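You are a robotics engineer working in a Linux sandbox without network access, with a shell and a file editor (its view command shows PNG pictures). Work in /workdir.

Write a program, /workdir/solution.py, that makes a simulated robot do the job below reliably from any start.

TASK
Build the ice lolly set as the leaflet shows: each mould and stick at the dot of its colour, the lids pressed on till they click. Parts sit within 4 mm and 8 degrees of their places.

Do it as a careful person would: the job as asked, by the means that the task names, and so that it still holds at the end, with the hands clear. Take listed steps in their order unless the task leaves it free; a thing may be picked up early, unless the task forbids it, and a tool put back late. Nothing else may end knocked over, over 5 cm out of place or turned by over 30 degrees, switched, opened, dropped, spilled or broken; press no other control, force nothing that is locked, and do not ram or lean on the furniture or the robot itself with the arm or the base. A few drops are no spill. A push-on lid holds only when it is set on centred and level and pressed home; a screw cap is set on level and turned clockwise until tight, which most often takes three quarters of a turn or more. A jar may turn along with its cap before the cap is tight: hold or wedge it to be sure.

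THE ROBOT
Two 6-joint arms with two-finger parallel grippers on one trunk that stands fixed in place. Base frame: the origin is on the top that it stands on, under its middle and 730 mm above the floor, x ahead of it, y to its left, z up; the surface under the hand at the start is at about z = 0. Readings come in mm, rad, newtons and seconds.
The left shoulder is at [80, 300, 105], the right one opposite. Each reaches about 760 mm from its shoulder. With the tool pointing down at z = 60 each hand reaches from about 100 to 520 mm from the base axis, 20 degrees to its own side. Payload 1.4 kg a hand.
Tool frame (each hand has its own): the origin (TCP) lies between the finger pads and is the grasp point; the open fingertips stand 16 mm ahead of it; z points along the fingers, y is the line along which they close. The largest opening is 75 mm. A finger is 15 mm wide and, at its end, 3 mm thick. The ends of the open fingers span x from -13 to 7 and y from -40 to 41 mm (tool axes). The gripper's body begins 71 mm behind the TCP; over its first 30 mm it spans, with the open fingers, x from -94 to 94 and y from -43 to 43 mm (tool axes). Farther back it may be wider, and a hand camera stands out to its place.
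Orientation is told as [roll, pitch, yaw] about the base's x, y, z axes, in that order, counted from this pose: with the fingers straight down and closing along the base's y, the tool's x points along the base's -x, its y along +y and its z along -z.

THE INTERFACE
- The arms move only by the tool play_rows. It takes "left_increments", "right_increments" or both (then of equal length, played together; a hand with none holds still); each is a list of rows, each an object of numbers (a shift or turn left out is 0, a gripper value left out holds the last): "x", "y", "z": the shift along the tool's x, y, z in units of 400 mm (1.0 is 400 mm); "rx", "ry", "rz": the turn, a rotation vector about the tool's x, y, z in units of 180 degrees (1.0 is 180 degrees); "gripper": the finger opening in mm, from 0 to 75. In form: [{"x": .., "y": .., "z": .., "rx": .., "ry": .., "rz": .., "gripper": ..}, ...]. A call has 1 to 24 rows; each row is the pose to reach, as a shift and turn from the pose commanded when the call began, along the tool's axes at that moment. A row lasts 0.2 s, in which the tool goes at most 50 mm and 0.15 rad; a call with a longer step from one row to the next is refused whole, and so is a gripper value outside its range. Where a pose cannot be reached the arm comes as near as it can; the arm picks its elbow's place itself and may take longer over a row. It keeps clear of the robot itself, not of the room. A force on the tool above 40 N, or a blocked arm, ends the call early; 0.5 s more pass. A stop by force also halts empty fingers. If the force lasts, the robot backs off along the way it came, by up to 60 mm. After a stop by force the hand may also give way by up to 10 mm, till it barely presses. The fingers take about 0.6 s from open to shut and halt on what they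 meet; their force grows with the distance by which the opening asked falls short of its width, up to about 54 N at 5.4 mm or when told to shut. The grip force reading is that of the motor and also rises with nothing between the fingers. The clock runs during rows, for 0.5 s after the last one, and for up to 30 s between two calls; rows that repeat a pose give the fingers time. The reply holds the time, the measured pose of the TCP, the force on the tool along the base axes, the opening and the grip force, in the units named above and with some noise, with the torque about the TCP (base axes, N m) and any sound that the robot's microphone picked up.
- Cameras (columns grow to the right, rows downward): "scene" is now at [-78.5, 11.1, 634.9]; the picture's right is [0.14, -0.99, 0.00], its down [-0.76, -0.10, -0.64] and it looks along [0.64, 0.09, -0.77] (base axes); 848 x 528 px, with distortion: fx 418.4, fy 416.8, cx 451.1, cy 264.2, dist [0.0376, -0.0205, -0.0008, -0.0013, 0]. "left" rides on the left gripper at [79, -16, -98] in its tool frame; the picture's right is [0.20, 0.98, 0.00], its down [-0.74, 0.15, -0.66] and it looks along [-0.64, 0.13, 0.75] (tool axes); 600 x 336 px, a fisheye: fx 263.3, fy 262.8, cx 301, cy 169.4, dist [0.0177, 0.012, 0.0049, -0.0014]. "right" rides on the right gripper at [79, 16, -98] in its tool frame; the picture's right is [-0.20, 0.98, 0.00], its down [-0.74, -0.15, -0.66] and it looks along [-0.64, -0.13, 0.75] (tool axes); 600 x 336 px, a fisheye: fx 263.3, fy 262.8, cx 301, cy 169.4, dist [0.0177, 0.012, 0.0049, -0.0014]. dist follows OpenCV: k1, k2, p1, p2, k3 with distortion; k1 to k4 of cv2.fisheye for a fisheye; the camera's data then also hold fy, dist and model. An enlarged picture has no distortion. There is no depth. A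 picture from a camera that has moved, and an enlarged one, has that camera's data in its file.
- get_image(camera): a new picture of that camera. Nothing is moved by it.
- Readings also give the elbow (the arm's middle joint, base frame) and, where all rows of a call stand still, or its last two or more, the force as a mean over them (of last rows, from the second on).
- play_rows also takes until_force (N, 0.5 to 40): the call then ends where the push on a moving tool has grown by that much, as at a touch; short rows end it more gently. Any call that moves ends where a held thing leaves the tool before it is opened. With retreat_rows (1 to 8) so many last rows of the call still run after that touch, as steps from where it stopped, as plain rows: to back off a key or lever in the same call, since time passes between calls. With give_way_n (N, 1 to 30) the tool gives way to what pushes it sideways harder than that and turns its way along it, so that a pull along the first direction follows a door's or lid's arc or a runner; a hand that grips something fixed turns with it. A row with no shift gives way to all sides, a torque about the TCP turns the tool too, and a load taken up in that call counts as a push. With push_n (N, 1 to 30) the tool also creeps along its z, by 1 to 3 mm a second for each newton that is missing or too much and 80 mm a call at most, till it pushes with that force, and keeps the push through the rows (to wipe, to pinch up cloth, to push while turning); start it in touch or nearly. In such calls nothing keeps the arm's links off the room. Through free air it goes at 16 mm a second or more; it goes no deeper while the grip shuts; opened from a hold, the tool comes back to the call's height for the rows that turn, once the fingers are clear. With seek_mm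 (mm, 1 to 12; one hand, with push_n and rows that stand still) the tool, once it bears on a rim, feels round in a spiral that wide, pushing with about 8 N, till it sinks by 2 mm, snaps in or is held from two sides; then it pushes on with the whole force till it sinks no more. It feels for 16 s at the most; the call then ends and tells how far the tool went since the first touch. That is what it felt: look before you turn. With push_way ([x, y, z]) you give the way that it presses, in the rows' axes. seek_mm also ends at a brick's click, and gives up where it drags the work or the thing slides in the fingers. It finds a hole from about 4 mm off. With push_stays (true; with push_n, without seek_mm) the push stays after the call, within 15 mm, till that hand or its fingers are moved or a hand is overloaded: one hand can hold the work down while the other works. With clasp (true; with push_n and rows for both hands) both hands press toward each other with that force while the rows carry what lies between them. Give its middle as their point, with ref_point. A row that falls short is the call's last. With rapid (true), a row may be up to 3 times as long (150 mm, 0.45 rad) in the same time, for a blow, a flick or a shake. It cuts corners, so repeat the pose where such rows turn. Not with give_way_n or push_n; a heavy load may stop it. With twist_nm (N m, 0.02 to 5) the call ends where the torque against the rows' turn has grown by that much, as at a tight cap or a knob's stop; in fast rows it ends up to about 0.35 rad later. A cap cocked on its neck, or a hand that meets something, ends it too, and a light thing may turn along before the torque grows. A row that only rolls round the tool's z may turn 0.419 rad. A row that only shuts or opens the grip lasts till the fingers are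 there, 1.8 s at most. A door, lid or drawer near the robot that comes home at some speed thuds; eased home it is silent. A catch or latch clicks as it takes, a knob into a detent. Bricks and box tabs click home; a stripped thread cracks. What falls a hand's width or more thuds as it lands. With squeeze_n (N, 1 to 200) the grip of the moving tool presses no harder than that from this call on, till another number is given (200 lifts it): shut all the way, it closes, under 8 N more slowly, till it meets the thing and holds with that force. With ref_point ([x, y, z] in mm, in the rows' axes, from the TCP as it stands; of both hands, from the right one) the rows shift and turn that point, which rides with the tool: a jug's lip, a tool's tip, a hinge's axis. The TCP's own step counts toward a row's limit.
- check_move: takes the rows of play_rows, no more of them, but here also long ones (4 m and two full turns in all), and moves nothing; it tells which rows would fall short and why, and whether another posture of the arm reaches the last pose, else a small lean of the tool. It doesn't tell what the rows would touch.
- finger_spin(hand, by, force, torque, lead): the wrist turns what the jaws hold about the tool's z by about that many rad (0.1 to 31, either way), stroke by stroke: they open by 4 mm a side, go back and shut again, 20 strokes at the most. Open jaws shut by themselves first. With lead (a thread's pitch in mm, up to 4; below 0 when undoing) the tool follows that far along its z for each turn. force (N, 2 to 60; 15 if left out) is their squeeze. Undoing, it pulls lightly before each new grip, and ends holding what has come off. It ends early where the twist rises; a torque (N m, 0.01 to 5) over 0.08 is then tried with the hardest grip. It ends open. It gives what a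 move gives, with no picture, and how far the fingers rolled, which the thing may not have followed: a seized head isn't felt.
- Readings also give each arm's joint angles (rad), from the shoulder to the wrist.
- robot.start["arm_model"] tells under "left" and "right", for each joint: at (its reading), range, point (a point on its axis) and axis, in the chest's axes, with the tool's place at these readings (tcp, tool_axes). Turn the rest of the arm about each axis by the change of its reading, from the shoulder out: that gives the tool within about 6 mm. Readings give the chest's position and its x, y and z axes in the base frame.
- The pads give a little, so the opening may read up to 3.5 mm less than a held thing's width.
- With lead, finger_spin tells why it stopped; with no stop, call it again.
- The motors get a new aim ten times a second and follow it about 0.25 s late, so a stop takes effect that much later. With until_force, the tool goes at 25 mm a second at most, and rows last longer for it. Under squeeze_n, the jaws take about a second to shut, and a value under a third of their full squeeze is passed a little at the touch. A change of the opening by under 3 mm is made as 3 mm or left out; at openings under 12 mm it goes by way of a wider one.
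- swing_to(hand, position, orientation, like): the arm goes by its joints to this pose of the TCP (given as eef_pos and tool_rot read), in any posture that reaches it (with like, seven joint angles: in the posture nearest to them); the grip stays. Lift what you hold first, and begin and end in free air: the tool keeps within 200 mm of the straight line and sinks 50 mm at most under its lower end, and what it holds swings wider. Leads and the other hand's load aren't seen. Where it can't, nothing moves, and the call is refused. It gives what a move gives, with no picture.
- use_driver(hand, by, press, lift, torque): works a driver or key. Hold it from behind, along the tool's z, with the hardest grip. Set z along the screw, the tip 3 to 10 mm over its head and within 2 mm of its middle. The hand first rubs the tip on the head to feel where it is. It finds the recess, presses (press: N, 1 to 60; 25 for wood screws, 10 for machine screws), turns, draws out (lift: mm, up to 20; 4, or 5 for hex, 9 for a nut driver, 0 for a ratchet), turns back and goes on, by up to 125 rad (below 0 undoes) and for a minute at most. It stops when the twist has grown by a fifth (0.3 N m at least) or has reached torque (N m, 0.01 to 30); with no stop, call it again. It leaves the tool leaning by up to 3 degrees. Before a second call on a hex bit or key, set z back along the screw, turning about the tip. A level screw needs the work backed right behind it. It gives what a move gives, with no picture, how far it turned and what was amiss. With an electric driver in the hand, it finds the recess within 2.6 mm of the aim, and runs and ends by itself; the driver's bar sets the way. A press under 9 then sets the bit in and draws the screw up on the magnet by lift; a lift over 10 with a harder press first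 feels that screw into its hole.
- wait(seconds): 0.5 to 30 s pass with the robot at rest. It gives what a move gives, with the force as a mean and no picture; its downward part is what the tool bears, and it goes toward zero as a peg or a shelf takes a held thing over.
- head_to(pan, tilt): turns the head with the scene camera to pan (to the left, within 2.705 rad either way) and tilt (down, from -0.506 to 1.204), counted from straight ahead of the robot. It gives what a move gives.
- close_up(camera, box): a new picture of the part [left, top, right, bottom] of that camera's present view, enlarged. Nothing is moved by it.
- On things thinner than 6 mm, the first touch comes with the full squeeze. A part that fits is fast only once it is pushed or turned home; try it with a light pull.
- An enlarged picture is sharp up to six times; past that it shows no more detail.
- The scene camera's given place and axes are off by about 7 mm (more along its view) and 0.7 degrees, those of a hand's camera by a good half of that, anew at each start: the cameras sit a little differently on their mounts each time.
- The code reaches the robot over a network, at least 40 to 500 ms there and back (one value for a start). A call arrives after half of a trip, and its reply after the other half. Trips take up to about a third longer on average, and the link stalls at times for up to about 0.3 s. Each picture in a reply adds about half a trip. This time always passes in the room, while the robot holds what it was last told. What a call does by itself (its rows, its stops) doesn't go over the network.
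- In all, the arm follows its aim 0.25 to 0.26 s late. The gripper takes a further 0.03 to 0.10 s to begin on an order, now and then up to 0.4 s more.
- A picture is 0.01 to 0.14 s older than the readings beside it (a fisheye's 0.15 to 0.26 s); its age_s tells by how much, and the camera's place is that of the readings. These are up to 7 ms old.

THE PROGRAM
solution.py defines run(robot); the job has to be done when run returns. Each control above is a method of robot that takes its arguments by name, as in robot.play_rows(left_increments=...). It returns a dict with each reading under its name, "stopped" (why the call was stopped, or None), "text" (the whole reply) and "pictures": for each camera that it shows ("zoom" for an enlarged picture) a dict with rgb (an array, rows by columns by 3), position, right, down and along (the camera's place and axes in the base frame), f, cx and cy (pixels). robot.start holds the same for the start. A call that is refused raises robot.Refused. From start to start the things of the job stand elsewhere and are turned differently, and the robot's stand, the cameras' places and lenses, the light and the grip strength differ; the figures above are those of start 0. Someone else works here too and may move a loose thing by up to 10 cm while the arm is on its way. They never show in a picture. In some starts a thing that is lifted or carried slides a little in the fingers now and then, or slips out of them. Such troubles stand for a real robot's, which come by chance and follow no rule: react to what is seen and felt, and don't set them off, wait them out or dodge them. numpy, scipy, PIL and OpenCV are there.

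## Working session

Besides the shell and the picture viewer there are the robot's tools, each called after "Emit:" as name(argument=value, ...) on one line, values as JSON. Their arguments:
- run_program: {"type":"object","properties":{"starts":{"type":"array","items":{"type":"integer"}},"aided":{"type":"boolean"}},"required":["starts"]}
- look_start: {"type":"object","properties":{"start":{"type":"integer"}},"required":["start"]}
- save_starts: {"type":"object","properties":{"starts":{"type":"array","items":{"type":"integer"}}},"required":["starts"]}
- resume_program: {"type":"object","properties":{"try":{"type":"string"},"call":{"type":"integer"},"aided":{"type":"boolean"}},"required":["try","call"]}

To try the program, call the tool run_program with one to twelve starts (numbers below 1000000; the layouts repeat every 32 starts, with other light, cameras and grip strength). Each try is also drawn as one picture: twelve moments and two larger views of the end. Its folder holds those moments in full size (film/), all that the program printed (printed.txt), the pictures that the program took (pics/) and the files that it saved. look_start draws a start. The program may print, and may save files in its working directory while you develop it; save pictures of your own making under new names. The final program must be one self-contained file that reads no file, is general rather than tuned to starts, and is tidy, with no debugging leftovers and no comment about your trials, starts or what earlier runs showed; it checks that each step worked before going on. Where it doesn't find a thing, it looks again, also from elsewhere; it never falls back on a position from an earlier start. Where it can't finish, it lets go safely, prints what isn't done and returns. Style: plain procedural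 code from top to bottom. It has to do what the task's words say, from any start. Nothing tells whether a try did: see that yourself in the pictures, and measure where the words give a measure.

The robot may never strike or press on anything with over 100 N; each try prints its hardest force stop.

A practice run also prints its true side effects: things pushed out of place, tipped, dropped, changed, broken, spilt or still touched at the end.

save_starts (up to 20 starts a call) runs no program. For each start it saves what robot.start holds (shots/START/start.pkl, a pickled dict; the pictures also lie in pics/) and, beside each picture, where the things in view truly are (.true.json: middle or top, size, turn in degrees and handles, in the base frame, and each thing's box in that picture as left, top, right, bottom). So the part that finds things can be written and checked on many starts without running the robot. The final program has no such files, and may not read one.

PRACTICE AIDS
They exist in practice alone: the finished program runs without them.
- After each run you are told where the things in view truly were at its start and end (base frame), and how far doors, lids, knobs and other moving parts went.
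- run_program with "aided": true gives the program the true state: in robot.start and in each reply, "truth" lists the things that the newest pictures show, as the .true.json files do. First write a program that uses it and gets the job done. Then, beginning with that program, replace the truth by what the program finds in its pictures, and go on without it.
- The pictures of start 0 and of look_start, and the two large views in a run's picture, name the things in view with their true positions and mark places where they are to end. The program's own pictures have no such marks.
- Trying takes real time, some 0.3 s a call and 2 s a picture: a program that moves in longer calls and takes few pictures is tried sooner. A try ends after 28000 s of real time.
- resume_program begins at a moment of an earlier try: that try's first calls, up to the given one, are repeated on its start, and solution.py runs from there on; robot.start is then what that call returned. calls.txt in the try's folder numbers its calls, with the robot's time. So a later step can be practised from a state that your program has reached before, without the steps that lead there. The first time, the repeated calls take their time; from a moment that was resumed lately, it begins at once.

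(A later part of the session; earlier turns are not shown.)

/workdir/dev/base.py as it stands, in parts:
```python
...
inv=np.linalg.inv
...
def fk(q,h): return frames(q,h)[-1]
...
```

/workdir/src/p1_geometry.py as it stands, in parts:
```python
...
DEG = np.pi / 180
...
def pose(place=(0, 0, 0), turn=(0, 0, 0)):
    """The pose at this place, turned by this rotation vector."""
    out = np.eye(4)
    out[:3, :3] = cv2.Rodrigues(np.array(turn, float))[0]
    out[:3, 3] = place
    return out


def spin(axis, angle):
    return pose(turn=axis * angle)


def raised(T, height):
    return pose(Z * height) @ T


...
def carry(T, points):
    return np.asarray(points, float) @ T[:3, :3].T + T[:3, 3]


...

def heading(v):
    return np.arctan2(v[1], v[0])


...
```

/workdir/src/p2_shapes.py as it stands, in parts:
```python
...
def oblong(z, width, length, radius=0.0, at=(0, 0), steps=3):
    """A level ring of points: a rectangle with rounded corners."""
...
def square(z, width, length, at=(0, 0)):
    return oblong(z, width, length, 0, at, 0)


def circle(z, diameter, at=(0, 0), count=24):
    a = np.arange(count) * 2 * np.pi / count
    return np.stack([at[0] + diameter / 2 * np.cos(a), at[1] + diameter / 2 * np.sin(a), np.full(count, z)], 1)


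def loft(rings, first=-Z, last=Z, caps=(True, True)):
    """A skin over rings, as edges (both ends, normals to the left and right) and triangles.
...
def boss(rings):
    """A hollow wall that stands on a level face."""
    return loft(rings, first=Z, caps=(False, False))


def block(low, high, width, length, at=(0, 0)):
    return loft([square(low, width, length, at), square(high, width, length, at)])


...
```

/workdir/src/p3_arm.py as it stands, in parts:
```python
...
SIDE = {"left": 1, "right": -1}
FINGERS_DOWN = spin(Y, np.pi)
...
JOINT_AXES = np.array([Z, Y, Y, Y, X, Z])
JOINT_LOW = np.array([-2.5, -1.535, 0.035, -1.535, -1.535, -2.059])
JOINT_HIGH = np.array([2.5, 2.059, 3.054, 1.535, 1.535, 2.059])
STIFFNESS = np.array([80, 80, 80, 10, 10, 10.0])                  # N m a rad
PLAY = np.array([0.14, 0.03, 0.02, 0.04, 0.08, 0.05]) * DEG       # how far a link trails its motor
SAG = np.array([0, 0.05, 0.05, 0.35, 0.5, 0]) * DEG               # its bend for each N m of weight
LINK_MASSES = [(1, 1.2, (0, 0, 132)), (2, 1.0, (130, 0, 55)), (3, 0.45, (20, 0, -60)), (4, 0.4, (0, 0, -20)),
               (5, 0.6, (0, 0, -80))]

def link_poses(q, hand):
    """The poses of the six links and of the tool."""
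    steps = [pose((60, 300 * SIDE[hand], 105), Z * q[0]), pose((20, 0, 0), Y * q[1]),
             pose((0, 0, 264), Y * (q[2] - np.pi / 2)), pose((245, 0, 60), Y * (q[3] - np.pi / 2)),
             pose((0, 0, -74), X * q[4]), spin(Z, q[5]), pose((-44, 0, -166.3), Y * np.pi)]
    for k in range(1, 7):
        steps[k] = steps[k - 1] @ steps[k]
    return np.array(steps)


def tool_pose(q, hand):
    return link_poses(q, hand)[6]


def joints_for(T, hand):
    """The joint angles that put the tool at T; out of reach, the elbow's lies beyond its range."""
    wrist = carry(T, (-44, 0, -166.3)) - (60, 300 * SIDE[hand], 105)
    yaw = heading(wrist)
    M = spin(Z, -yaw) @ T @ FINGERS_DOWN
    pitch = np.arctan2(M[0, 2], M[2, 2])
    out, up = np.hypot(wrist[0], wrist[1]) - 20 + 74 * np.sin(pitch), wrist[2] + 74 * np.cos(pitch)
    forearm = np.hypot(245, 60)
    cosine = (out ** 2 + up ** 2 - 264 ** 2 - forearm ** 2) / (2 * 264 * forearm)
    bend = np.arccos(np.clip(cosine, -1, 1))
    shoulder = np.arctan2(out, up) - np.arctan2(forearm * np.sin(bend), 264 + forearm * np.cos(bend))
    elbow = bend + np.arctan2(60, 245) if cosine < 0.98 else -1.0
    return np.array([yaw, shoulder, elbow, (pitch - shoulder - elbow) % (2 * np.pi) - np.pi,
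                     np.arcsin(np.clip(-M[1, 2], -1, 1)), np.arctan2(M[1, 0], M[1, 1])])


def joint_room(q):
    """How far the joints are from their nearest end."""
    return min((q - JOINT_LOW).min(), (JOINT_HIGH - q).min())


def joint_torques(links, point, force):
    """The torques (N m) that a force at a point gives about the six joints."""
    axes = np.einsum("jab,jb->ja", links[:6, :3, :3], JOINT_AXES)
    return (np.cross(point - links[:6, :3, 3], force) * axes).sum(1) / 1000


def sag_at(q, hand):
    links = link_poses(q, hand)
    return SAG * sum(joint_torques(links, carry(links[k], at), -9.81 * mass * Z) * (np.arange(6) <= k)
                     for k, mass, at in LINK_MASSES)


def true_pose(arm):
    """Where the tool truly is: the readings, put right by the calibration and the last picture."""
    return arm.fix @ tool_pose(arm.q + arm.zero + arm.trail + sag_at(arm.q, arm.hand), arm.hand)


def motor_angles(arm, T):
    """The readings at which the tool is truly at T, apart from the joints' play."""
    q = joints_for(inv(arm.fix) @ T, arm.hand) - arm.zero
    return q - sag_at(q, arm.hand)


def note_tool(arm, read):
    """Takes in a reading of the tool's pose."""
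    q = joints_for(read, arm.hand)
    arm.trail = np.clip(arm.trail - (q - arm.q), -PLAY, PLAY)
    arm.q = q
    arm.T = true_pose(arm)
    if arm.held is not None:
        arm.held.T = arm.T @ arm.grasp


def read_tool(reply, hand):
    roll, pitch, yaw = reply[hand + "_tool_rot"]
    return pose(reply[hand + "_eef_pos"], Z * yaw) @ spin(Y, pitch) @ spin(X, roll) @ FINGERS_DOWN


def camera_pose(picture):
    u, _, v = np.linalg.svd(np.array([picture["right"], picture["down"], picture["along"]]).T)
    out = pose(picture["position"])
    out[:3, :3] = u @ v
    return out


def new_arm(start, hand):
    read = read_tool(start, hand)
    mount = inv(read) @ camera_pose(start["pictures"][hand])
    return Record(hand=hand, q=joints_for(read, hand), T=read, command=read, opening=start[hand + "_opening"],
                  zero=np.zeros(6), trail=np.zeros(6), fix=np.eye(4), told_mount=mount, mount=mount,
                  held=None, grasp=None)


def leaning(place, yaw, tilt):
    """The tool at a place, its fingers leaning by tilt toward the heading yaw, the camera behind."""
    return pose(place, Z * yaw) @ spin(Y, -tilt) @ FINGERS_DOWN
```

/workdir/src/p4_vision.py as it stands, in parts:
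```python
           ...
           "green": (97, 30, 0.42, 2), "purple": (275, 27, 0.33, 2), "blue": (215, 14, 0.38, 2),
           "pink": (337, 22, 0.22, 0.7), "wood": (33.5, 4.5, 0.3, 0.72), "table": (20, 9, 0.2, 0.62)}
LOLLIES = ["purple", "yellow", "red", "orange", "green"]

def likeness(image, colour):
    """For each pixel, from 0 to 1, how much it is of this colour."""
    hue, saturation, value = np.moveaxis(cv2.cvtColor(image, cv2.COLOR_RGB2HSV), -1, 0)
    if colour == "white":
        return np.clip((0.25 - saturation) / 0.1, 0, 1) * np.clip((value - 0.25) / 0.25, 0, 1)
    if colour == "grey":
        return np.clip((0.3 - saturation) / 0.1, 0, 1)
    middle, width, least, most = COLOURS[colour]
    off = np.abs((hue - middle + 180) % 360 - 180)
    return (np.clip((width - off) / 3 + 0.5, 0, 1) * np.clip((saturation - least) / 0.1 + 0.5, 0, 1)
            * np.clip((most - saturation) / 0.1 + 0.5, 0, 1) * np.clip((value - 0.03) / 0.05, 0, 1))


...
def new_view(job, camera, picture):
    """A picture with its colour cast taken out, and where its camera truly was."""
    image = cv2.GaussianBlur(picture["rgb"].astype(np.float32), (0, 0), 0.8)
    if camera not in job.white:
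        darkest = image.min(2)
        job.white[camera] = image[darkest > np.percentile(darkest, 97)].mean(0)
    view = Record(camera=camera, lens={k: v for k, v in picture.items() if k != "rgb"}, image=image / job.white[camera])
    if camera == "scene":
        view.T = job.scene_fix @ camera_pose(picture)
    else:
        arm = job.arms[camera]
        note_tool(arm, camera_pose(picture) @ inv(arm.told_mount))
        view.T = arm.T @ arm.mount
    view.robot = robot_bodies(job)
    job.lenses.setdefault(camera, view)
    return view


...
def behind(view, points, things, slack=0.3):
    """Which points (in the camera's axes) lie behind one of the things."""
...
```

View /workdir/tmp/a.png

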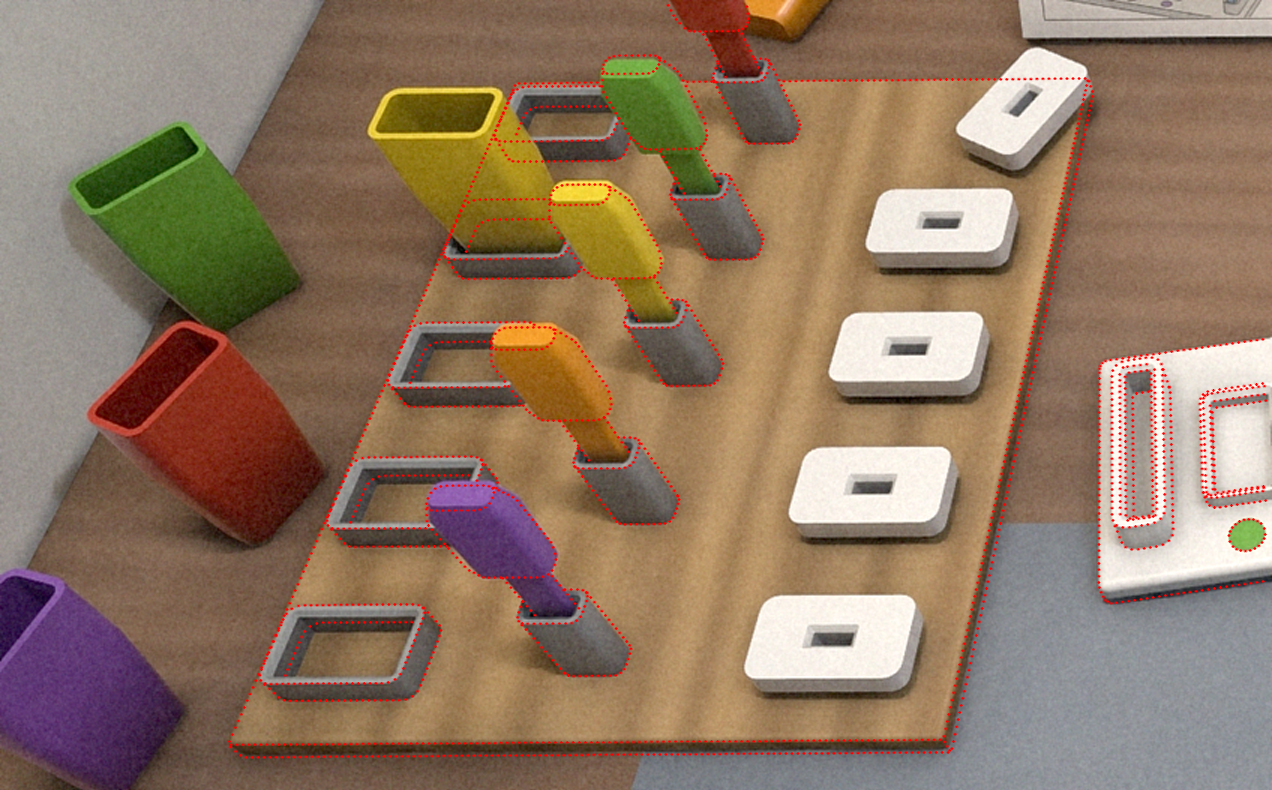

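```bash
cd /workdir; python3 - <<'E'
s=open('src/p1_geometry.py').read()
s=s.replace('''def spin(axis, angle):
    return pose(turn=axis * angle)
''','''def spin(axis, angle):
    """The turn about an axis; for many angles, many turns."""
    cross = np.zeros((4, 4))
    cross[:3, :3] = np.cross(np.eye(3), axis)
    angle = np.asarray(angle, float)[..., None, None]
    return np.eye(4) + np.sin(angle) * cross + (1 - np.cos(angle)) * (cross @ cross)
''')
s=s.replace('''def heading(v):
    return np.arctan2(v[1], v[0])''','''def heading(v):
    return np.arctan2(v[..., 1], v[..., 0])''')
open('src/p1_geometry.py','w').write(s)
s=open('src/p2_shapes.py').read()
s=s[:s.index('def block(')]+'''def block(low, high, width, length, x=0, y=0):
    return loft([square(low, width, length, (x, y)), square(high, width, length, (x, y))])


def filling(box):
    """A block that hides what lies behind it, but has no edges to look for."""
    edges, faces = block(*box)
    return edges[:0], faces


def balls_in(middle, half):
    """Balls (x, y, z, radius) that fill a box."""
    radius = half.min()
    counts = np.ceil(2 * (half - radius) / max(1.5 * radius, 8)).astype(int) + 1
    grid = np.meshgrid(*[np.linspace(radius - h, h - radius, min(n, 24)) for h, n in zip(half, counts)])
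    return np.c_[np.stack(grid, -1).reshape(-1, 3) + middle, np.full(grid[0].size, radius)]


def shape(boxes, solids=None, trims=()):
    """Boxes (low, high, width, length, x, y) to keep clear of, and the skins that pictures show.

    The solids make the silhouette; the trims add detail to them.
    """
    solids = solids or [filling(box) for box in boxes]
    boxes = np.array([(tuple(box) + (0, 0))[:6] for box in boxes], float)
    middles, halves = np.c_[boxes[:, 4:], boxes[:, :2].mean(1)], np.c_[boxes[:, 2:4], boxes[:, 1] - boxes[:, 0]] / 2
    edges, faces = (np.concatenate(column) for column in zip(*solids, *trims))
    lumps = [np.unique(skin[1].reshape(-1, 3), axis=0) for skin in solids]
    low, high = (middles - halves).min(0), (middles + halves).max(0)
    return Record(edges=edges, faces=faces, lumps=lumps, corners=np.concatenate(lumps), middle=(low + high) / 2,
                  half=(high - low) / 2, radius=norm(high - low) / 2, box_middles=middles, box_halves=halves,
                  balls=np.concatenate([balls_in(*box) for box in zip(middles, halves)]))


SEATS = [-100, -60, -20, 20, 60]     # along the base: the five moulds' rims, with the dots before them
SOCKETS = [-132, 132]
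FILLER_SEAT = 102
DOT_ROW, PLATE, SHOULDER, TRAY = -33, 12, 50, 9
HOLDER_PITCH = 54


def base_shape():
    arc = np.linspace(0.05, np.pi / 2, 4)
    edge = [(2.8 * (1 - np.cos(a)), 2.8 * np.sin(a)) for a in arc]
    edge += [(PLATE - z, r) for z, r in edge[::-1]]
    rim = [(PLATE, 25.7, 42.1, 3.6), (18, 25.7, 42.1, 3.6), (18, 23.5, 39.8, 2), (16, 19.6, 36, 0.5),
           (PLATE, 19.6, 36, 0.5)]
    socket = [(PLATE, 16.7, 64.7, 4.5), (26, 16.7, 64.7, 4.5), (26, 11.5, 59.5, 1.5), (24.5, 8.55, 56.55, 0.3),
              (PLATE, 8.55, 56.55, 0.3)]
    return shape([(0, PLATE, 296, 90), (PLATE, 18, 186, 42, -20, 0)] + [(PLATE, 26, 17, 65, x, 0) for x in SOCKETS],
                 [loft([oblong(z, 290.4 + 2 * r, 84.4 + 2 * r, r) for z, r in edge])],
                 [boss([oblong(*ring, (x, 0), 2) for ring in profile])
                  for profile, places in ((rim, SEATS), (socket, SOCKETS)) for x in places])


def deck_shape():
    holes = sorted([(x, 23.4, 41.5) for x in SEATS] + [(x, 9.5, 25.4) for x in SOCKETS] + [(FILLER_SEAT, 17.2, 17.2)])
    ends = [-143] + [x + side * width / 2 for x, width, _ in holes for side in (-1, 1)] + [143]
    boxes = [(0, 6, b - a, 56, (a + b) / 2, 0) for a, b in zip(ends[::2], ends[1::2])]
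    boxes += [(0, 6, width, 28 - length / 2, x, side * (14 + length / 4))
              for x, width, length in holes for side in (-1, 1)]
    walls = [loft([square(z, width, length, (x, 0)) for z in (6, 0)], Z, -Z, (False, False))
             for x, width, length in holes]
    return shape(boxes, trims=walls + [loft([square(z, 286, 56) for z in (0, 6)], caps=(False, False))])


def rounded(*rings):
    return loft([oblong(*ring) for ring in rings])


def turned(*rings):
    return loft([circle(*ring) for ring in rings])


SHAPES = {
    "base": base_shape(),
    "deck": deck_shape(),
    "frame": shape([(0, SHOULDER, 8, 56), (SHOULDER, 68, 8, 24)],
                   [block(0, SHOULDER, 8, 56),
                    loft([square(SHOULDER, 8, 24), square(65, 8, 24), square(68, 4.2, 20.2)], Z, caps=(False, True))]),
    "mould": shape([(0, 20, 19, 36), (20, 75, 22, 40)],
                   [rounded((0, 16, 33, 4), (44, 22, 40, 4.7), (75, 22, 40, 4.7), (75, 17.5, 35.5, 2.8),
                            (40, 17.5, 35.5, 2.8))]),
    "lid": shape([(0, 6, 17, 35), (6, 15, 28, 48)],
                 [rounded((6, 28, 48, 5), (15, 28, 48, 5), (15, 8, 16, 0.3), (13, 4.6, 12.6, 0.2), (6.5, 4.6, 12.6, 0.2)),
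                  rounded((0, 15, 33, 2), (2, 17, 35, 2.5), (6, 17, 35, 2.5))]),
    "stick": shape([(0, 60, 4, 12), (60, 98, 10, 24)],
                   [rounded((0, 4, 12, 1), (60, 4, 12, 1)),
                    rounded((60, 8.2, 21.6, 3), (66, 10, 24, 3), (90, 10, 24, 3), (98, 8, 18, 3))]),
    "filler": shape([(0, 34, 16, 16), (34, 46, 28, 28), (46, 64, 38, 24), (46, 64, 24, 38)],
                    [turned((0, 12.4), (12, 16), (34, 16)),
                     turned((34, 24), (52, 38), (64, 38), (64, 34), (52, 34), (38, 20))]),
    "dot": shape([(0, 0.1, 12, 12)], [loft([circle(0, 12, count=12)])]),
    # The tray of the sticks and moulds, from the middle stick's foot, and that of the deck, from the deck's.
    "stick tray": shape([(-TRAY, 0, 270, 220, 0, -5)]
                        + [(0, 35, 11.5, 19.5, HOLDER_PITCH * k, 0) for k in range(-2, 3)]
                        + [(0, 12, 27, 44, HOLDER_PITCH * k, 74) for k in range(-2, 3)]),
    "deck tray": shape([(-21, -12, 270, 180, 0, -50), (-12, 0, 10, 66, -76, 0), (-12, 0, 10, 66, 76, 0),
                        (-12, -2, 14.5, 64, 30, -96), (-12, -2, 14.5, 64, 95, -96), (-12, 15, 27, 27, -66, -97)]),
    "leaflet": shape([(0, 303, 80, 424, 40, 0)]),
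    "wall": shape([(0, 1500, 200, 3000, 100, 0)]),
    "table": shape([(-100, 0, 3000, 3000)]),
    "post": shape([(0, 30, 110, 110), (0, 800, 70, 70, -20, 0)]),
}


def thing(kind, colour=None, T=None):
    return Record(kind=kind, colour=colour, shape=SHAPES[kind], T=T)


def middle_of(item):
    return carry(item.T, item.shape.middle)


def corners_of(item):
    return carry(item.T, item.shape.corners)


# For each kind of part: the ways it can rest, the turns that leave it looking the same, how deep it
# sinks into its seat, and where it can be held (the place, the line of the fingers, the width there).
UPRIGHT, HALF_TURN, UPSIDE_DOWN = np.eye(4), spin(Z, np.pi), spin(Y, np.pi)
ON_FACE, ON_EDGE = spin(Y, np.pi / 2), spin(X, np.pi / 2)
KINDS = {
    "frame": Record(rests=[UPRIGHT, ON_FACE, ON_EDGE], same=[UPRIGHT, HALF_TURN], depth=14,
                    holds=[((0, 0, 57), Y, 24), ((0, 0, 42), Y, 56), ((0, 0, 57), X, 8), ((0, 0, 42), X, 8),
                           ((0, 0, 14), Y, 56), ((0, 0, 14), X, 8)]),
    "deck": Record(rests=[UPRIGHT, ON_EDGE], same=[UPRIGHT, pose((0, 0, 6), X * np.pi)], depth=18,
                   holds=[((0, 0, 3), X, 16.6), ((0, 0, 3), Y, 56), ((-50, 0, 3), Y, 56), ((50, 0, 3), Y, 56)]),
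    "mould": Record(rests=[UPRIGHT, spin(Y, 87 * DEG), spin(X, 86 * DEG), UPSIDE_DOWN], same=[UPRIGHT, HALF_TURN],
                    depth=56, holds=[((0, 0, 67), Y, 40), ((0, 0, 67), X, 22), ((0, 0, 46), Y, 40), ((0, 0, 46), X, 22),
                                     ((0, 0, 22), Y, 36.5), ((0, 0, 22), X, 19)]),
    "lid": Record(rests=[UPRIGHT, UPSIDE_DOWN, ON_FACE], same=[UPRIGHT, HALF_TURN], depth=6,
                  holds=[((0, 0, 10.5), Y, 48), ((0, 0, 10.5), X, 28), ((0, 0, 7.5), Z, 15)]),
    "stick": Record(rests=[UPRIGHT, spin(Y, 87.5 * DEG), spin(X, 85 * DEG)], same=[UPRIGHT, HALF_TURN], depth=60,
                    holds=[((0, 0, 81), Y, 24), ((0, 0, 81), X, 10), ((0, 0, 42), Y, 12), ((0, 0, 42), X, 4)]),
    "filler": Record(rests=[UPRIGHT, spin(Y, 77 * DEG), UPSIDE_DOWN], same=list(spin(Z, np.arange(18) * 20 * DEG)),
                     depth=34, holds=[((0, 0, z), spin(Z, a)[:3, 0], width) for z, width in ((58, 38), (23, 16))
                                      for a in np.arange(6) * 30 * DEG]),
}


'''
open('src/p2_shapes.py','w').write(s)

s=open('src/p3_arm.py').read()
a=s.index('def link_poses'); b=s.index('def joint_torques')
s=s[:a]+'''def link_poses(q, hand):
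    """The poses of the six links and of the tool; q may hold many postures."""
    T, links = pose(Y * 300 * SIDE[hand]), []
    for k in range(6):
        T = T @ JOINT_PLACES[k] @ spin(JOINT_AXES[k], q[..., k])
        links.append(T)
    return np.stack(links + [T @ TOOL_PLACE], -3)


def tool_pose(q, hand):
    return link_poses(q, hand)[..., 6, :, :]


def joints_for(T, hand):
    """The joint angles that put the tool at T; out of reach, the elbow's lies beyond its range."""
    wrist = T @ inv(TOOL_PLACE)
    place = wrist[..., :3, 3] - JOINT_PLACES[0][:3, 3] - Y * 300 * SIDE[hand]
    yaw = heading(place)
    M = spin(Z, -yaw) @ wrist
    pitch = np.arctan2(M[..., 0, 2], M[..., 2, 2])
    out, up = norm(place[..., :2], axis=-1) - 20 + 74 * np.sin(pitch), place[..., 2] + 74 * np.cos(pitch)
    forearm = np.hypot(245, 60)
    cosine = (out ** 2 + up ** 2 - 264 ** 2 - forearm ** 2) / (2 * 264 * forearm)
    bend = np.arccos(np.clip(cosine, -1, 1))
    shoulder = np.arctan2(out, up) - np.arctan2(forearm * np.sin(bend), 264 + forearm * np.cos(bend))
    elbow = np.where(cosine < 0.96, bend + np.arctan2(60, 245), -1.0)
    return np.stack([yaw, shoulder, elbow, (pitch - shoulder - elbow) % (2 * np.pi) - np.pi,
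                     np.arcsin(np.clip(-M[..., 1, 2], -1, 1)), np.arctan2(M[..., 1, 0], M[..., 1, 1])], -1)


def joint_room(q):
    """How far the joints are from their nearest end."""
    return np.minimum(q - JOINT_LOW, JOINT_HIGH - q).min(-1)


'''+s[b:]
s=s.replace('''JOINT_LOW = np.array([-2.5, -1.535, 0.035, -1.535, -1.535, -2.059])
JOINT_HIGH = np.array([2.5, 2.059, 3.054, 1.535, 1.535, 2.059])''','''JOINT_PLACES = [pose((60, 0, 105)), pose((20, 0, 0)), pose((0, 0, 264), -Y * np.pi / 2),
                pose((245, 0, 60), -Y * np.pi / 2), pose((0, 0, -74)), pose()]
TOOL_PLACE = pose((-44, 0, -166.3), Y * np.pi)
JOINT_LOW = np.array([-2.0, -1.2, 0.035, -1.535, -1.4, -2.059])
JOINT_HIGH = np.array([2.0, 2.059, 2.7, 1.535, 1.4, 2.059])''')
a=s.index('def sag_at'); b=s.index('def note_tool')
s=s[:a]+'''def sag_at(q, hand):
    links = link_poses(q, hand)
    return SAG * sum(joint_torques(links, carry(links[k], at), -9.81 * mass * Z) * (np.arange(6) <= k)
                     for k, mass, at in LINK_MASSES)


def link_angles(arm, T):
    """The angles at which the links truly stand when the tool is at T."""
    return joints_for(inv(arm.fix) @ T, arm.hand)


def motor_angles(arm, angles):
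    """The readings at which the links stand at these angles, apart from the joints' play."""
    return angles - arm.zero - sag_at(angles, arm.hand)


'''+s[b:]
a=s.index('def note_tool'); b=s.index('def read_tool')
s=s[:a]+'''def note_tool(arm, read):
    """Takes in a reading of the tool's pose, and works out where the arm truly is."""
    q = joints_for(read, arm.hand)
    arm.trail = np.clip(arm.trail - (q - arm.q), -PLAY, PLAY)
    arm.q = q
    arm.angles = q + arm.zero + arm.trail + sag_at(q, arm.hand)
    arm.T = arm.fix @ tool_pose(arm.angles, arm.hand)
    if arm.held is not None:
        arm.held.T = arm.T @ arm.grasp


'''+s[b:]
a=s.index('def new_arm')
s=s[:a]+'''def new_arm(start, hand):
    read = read_tool(start, hand)
    q, mount = joints_for(read, hand), inv(read) @ camera_pose(start["pictures"][hand])
    return Record(hand=hand, q=q, angles=q, command=q, T=read, opening=start[hand + "_opening"], zero=np.zeros(6),
                  trail=np.zeros(6), stand=np.eye(4), fix=np.eye(4), told_mount=mount, mount=mount,
                  held=None, grasp=None)


def leaning(place, yaw, tilt):
    """The tool at a place, its fingers leaning by tilt toward the heading yaw, the camera behind."""
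    return pose(place, Z * yaw) @ spin(Y, -tilt) @ FINGERS_DOWN


def finger_shape(side):
    """A wedge whose pad lies at y = 0. Its sections: z, how far back it reaches along x, its thickness."""
    sections = [(-68, -104, 31), (-52, -102, 31), (-42, -69, 22), (-32, -57, 17), (-22, -46, 12), (-12, -36, 7),
                (-5, -29, 5), (1, -23, 4.5), (6, -16, 4), (11, -9, 3.5), (16, -2, 3)]
    boxes = [(low[0], high[0], 7 - (low[1] + high[1]) / 2, low[2], 3.5 + (low[1] + high[1]) / 4, side * low[2] / 2)
             for low, high in zip(sections, sections[1:])]
    rings = [square(z, 9 - back, thick + 1, ((7 + back) / 2, side * thick / 2)) for z, back, thick in sections]
    return shape(boxes, [loft(rings)])


for _side in (1, -1):
    SHAPES["finger", _side] = finger_shape(_side)
    SHAPES["palm", _side] = shape([(-92, -60, 112, 94, -46, 0), (-114, -80, 30, 36, -86, 0), (-200, -88, 66, 66, -45, 0),
                                   (-126, -108, 100, 18, 30, -10 * _side), (-131, -92, 39, 39, 89, -16 * _side)])
SHAPES["wrist"] = shape([(-115, -35, 125, 80, -32, 0), (-45, 40, 80, 85)])
SHAPES["forearm"] = shape([(20, 100, 300, 80, 120, 0)])
SHAPES["upper arm"] = shape([(0, 300, 90, 90)])


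def arm_parts(arm, links, opening):
    """The arm's parts as things, from the fingers up; links may hold many postures."""
    tool = links[..., 6, :, :]
    parts = [thing(("finger", side), T=tool @ pose(Y * side * opening / 2)) for side in (1, -1)]
    parts.append(thing(("palm", SIDE[arm.hand]), T=tool))
    return parts + [thing(kind, T=links[..., k, :, :]) for k, kind in ((3, "wrist"), (2, "forearm"), (1, "upper arm"))]


def parts_now(arm):
    return arm_parts(arm, arm.fix @ link_poses(arm.angles, arm.hand), arm.opening)


'''
open('src/p3_arm.py','w').write(s)

s=open('src/p4_vision.py').read()
s=s.replace("    view.robot = robot_bodies(job)\n","    view.robot = [part for arm in job.arms.values() for part in parts_now(arm)[:3 if arm.hand == camera else 6]]\n")
s=s.replace('''        return np.clip((0.25 - saturation) / 0.1, 0, 1) * np.clip((value - 0.25) / 0.25, 0, 1)
    if colour == "grey":
        return np.clip((0.3 - saturation) / 0.1, 0, 1)
''','''        return np.clip((0.28 - saturation) / 0.18, 0, 1) * np.clip(value - 0.05, 0, 1)
''')
s=s.replace(''',
           "pink": (337, 22, 0.22, 0.7), "wood": (33.5, 4.5, 0.3, 0.72), "table": (20, 9, 0.2, 0.62)}''',''',
           "pink": (337, 22, 0.22, 0.7)}''')
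open('src/p4_vision.py','w').write(s)
E
cat src/p*.py > dev/lib.py; cd dev; python3 -c "
import lib as S,base,numpy as np,time
q=np.array([.3,.4,1.2,1.1,.2,-.7]); print(np.abs(S.tool_pose(q,'right')-base.fk(q,'right')).max(), S.joints_for(base.fk(q,'right'),'right'))
print({k:len(v.balls) for k,v in S.SHAPES.items()})
t=time.time(); [S.sag_at(q,'left') for i in range(100)]; print(time.time()-t)
"
```

```text
8.526512829121202e-14 [ 0.3  0.4  1.2  1.1  0.2 -0.7]
{'base': 408, 'deck': 322, 'frame': 58, 'mould': 15, 'lid': 39, 'stick': 31, 'filler': 24, 'dot': 9, 'stick tray': 691, 'deck tray': 617, 'leaflet': 35, 'wall': 200, 'table': 576, 'post': 40, ('finger', 1): 166, ('palm', 1): 35, ('finger', -1): 166, ('palm', -1): 35, 'wrist': 6, 'forearm': 5, 'upper arm': 5}
0.026608943939208984
```

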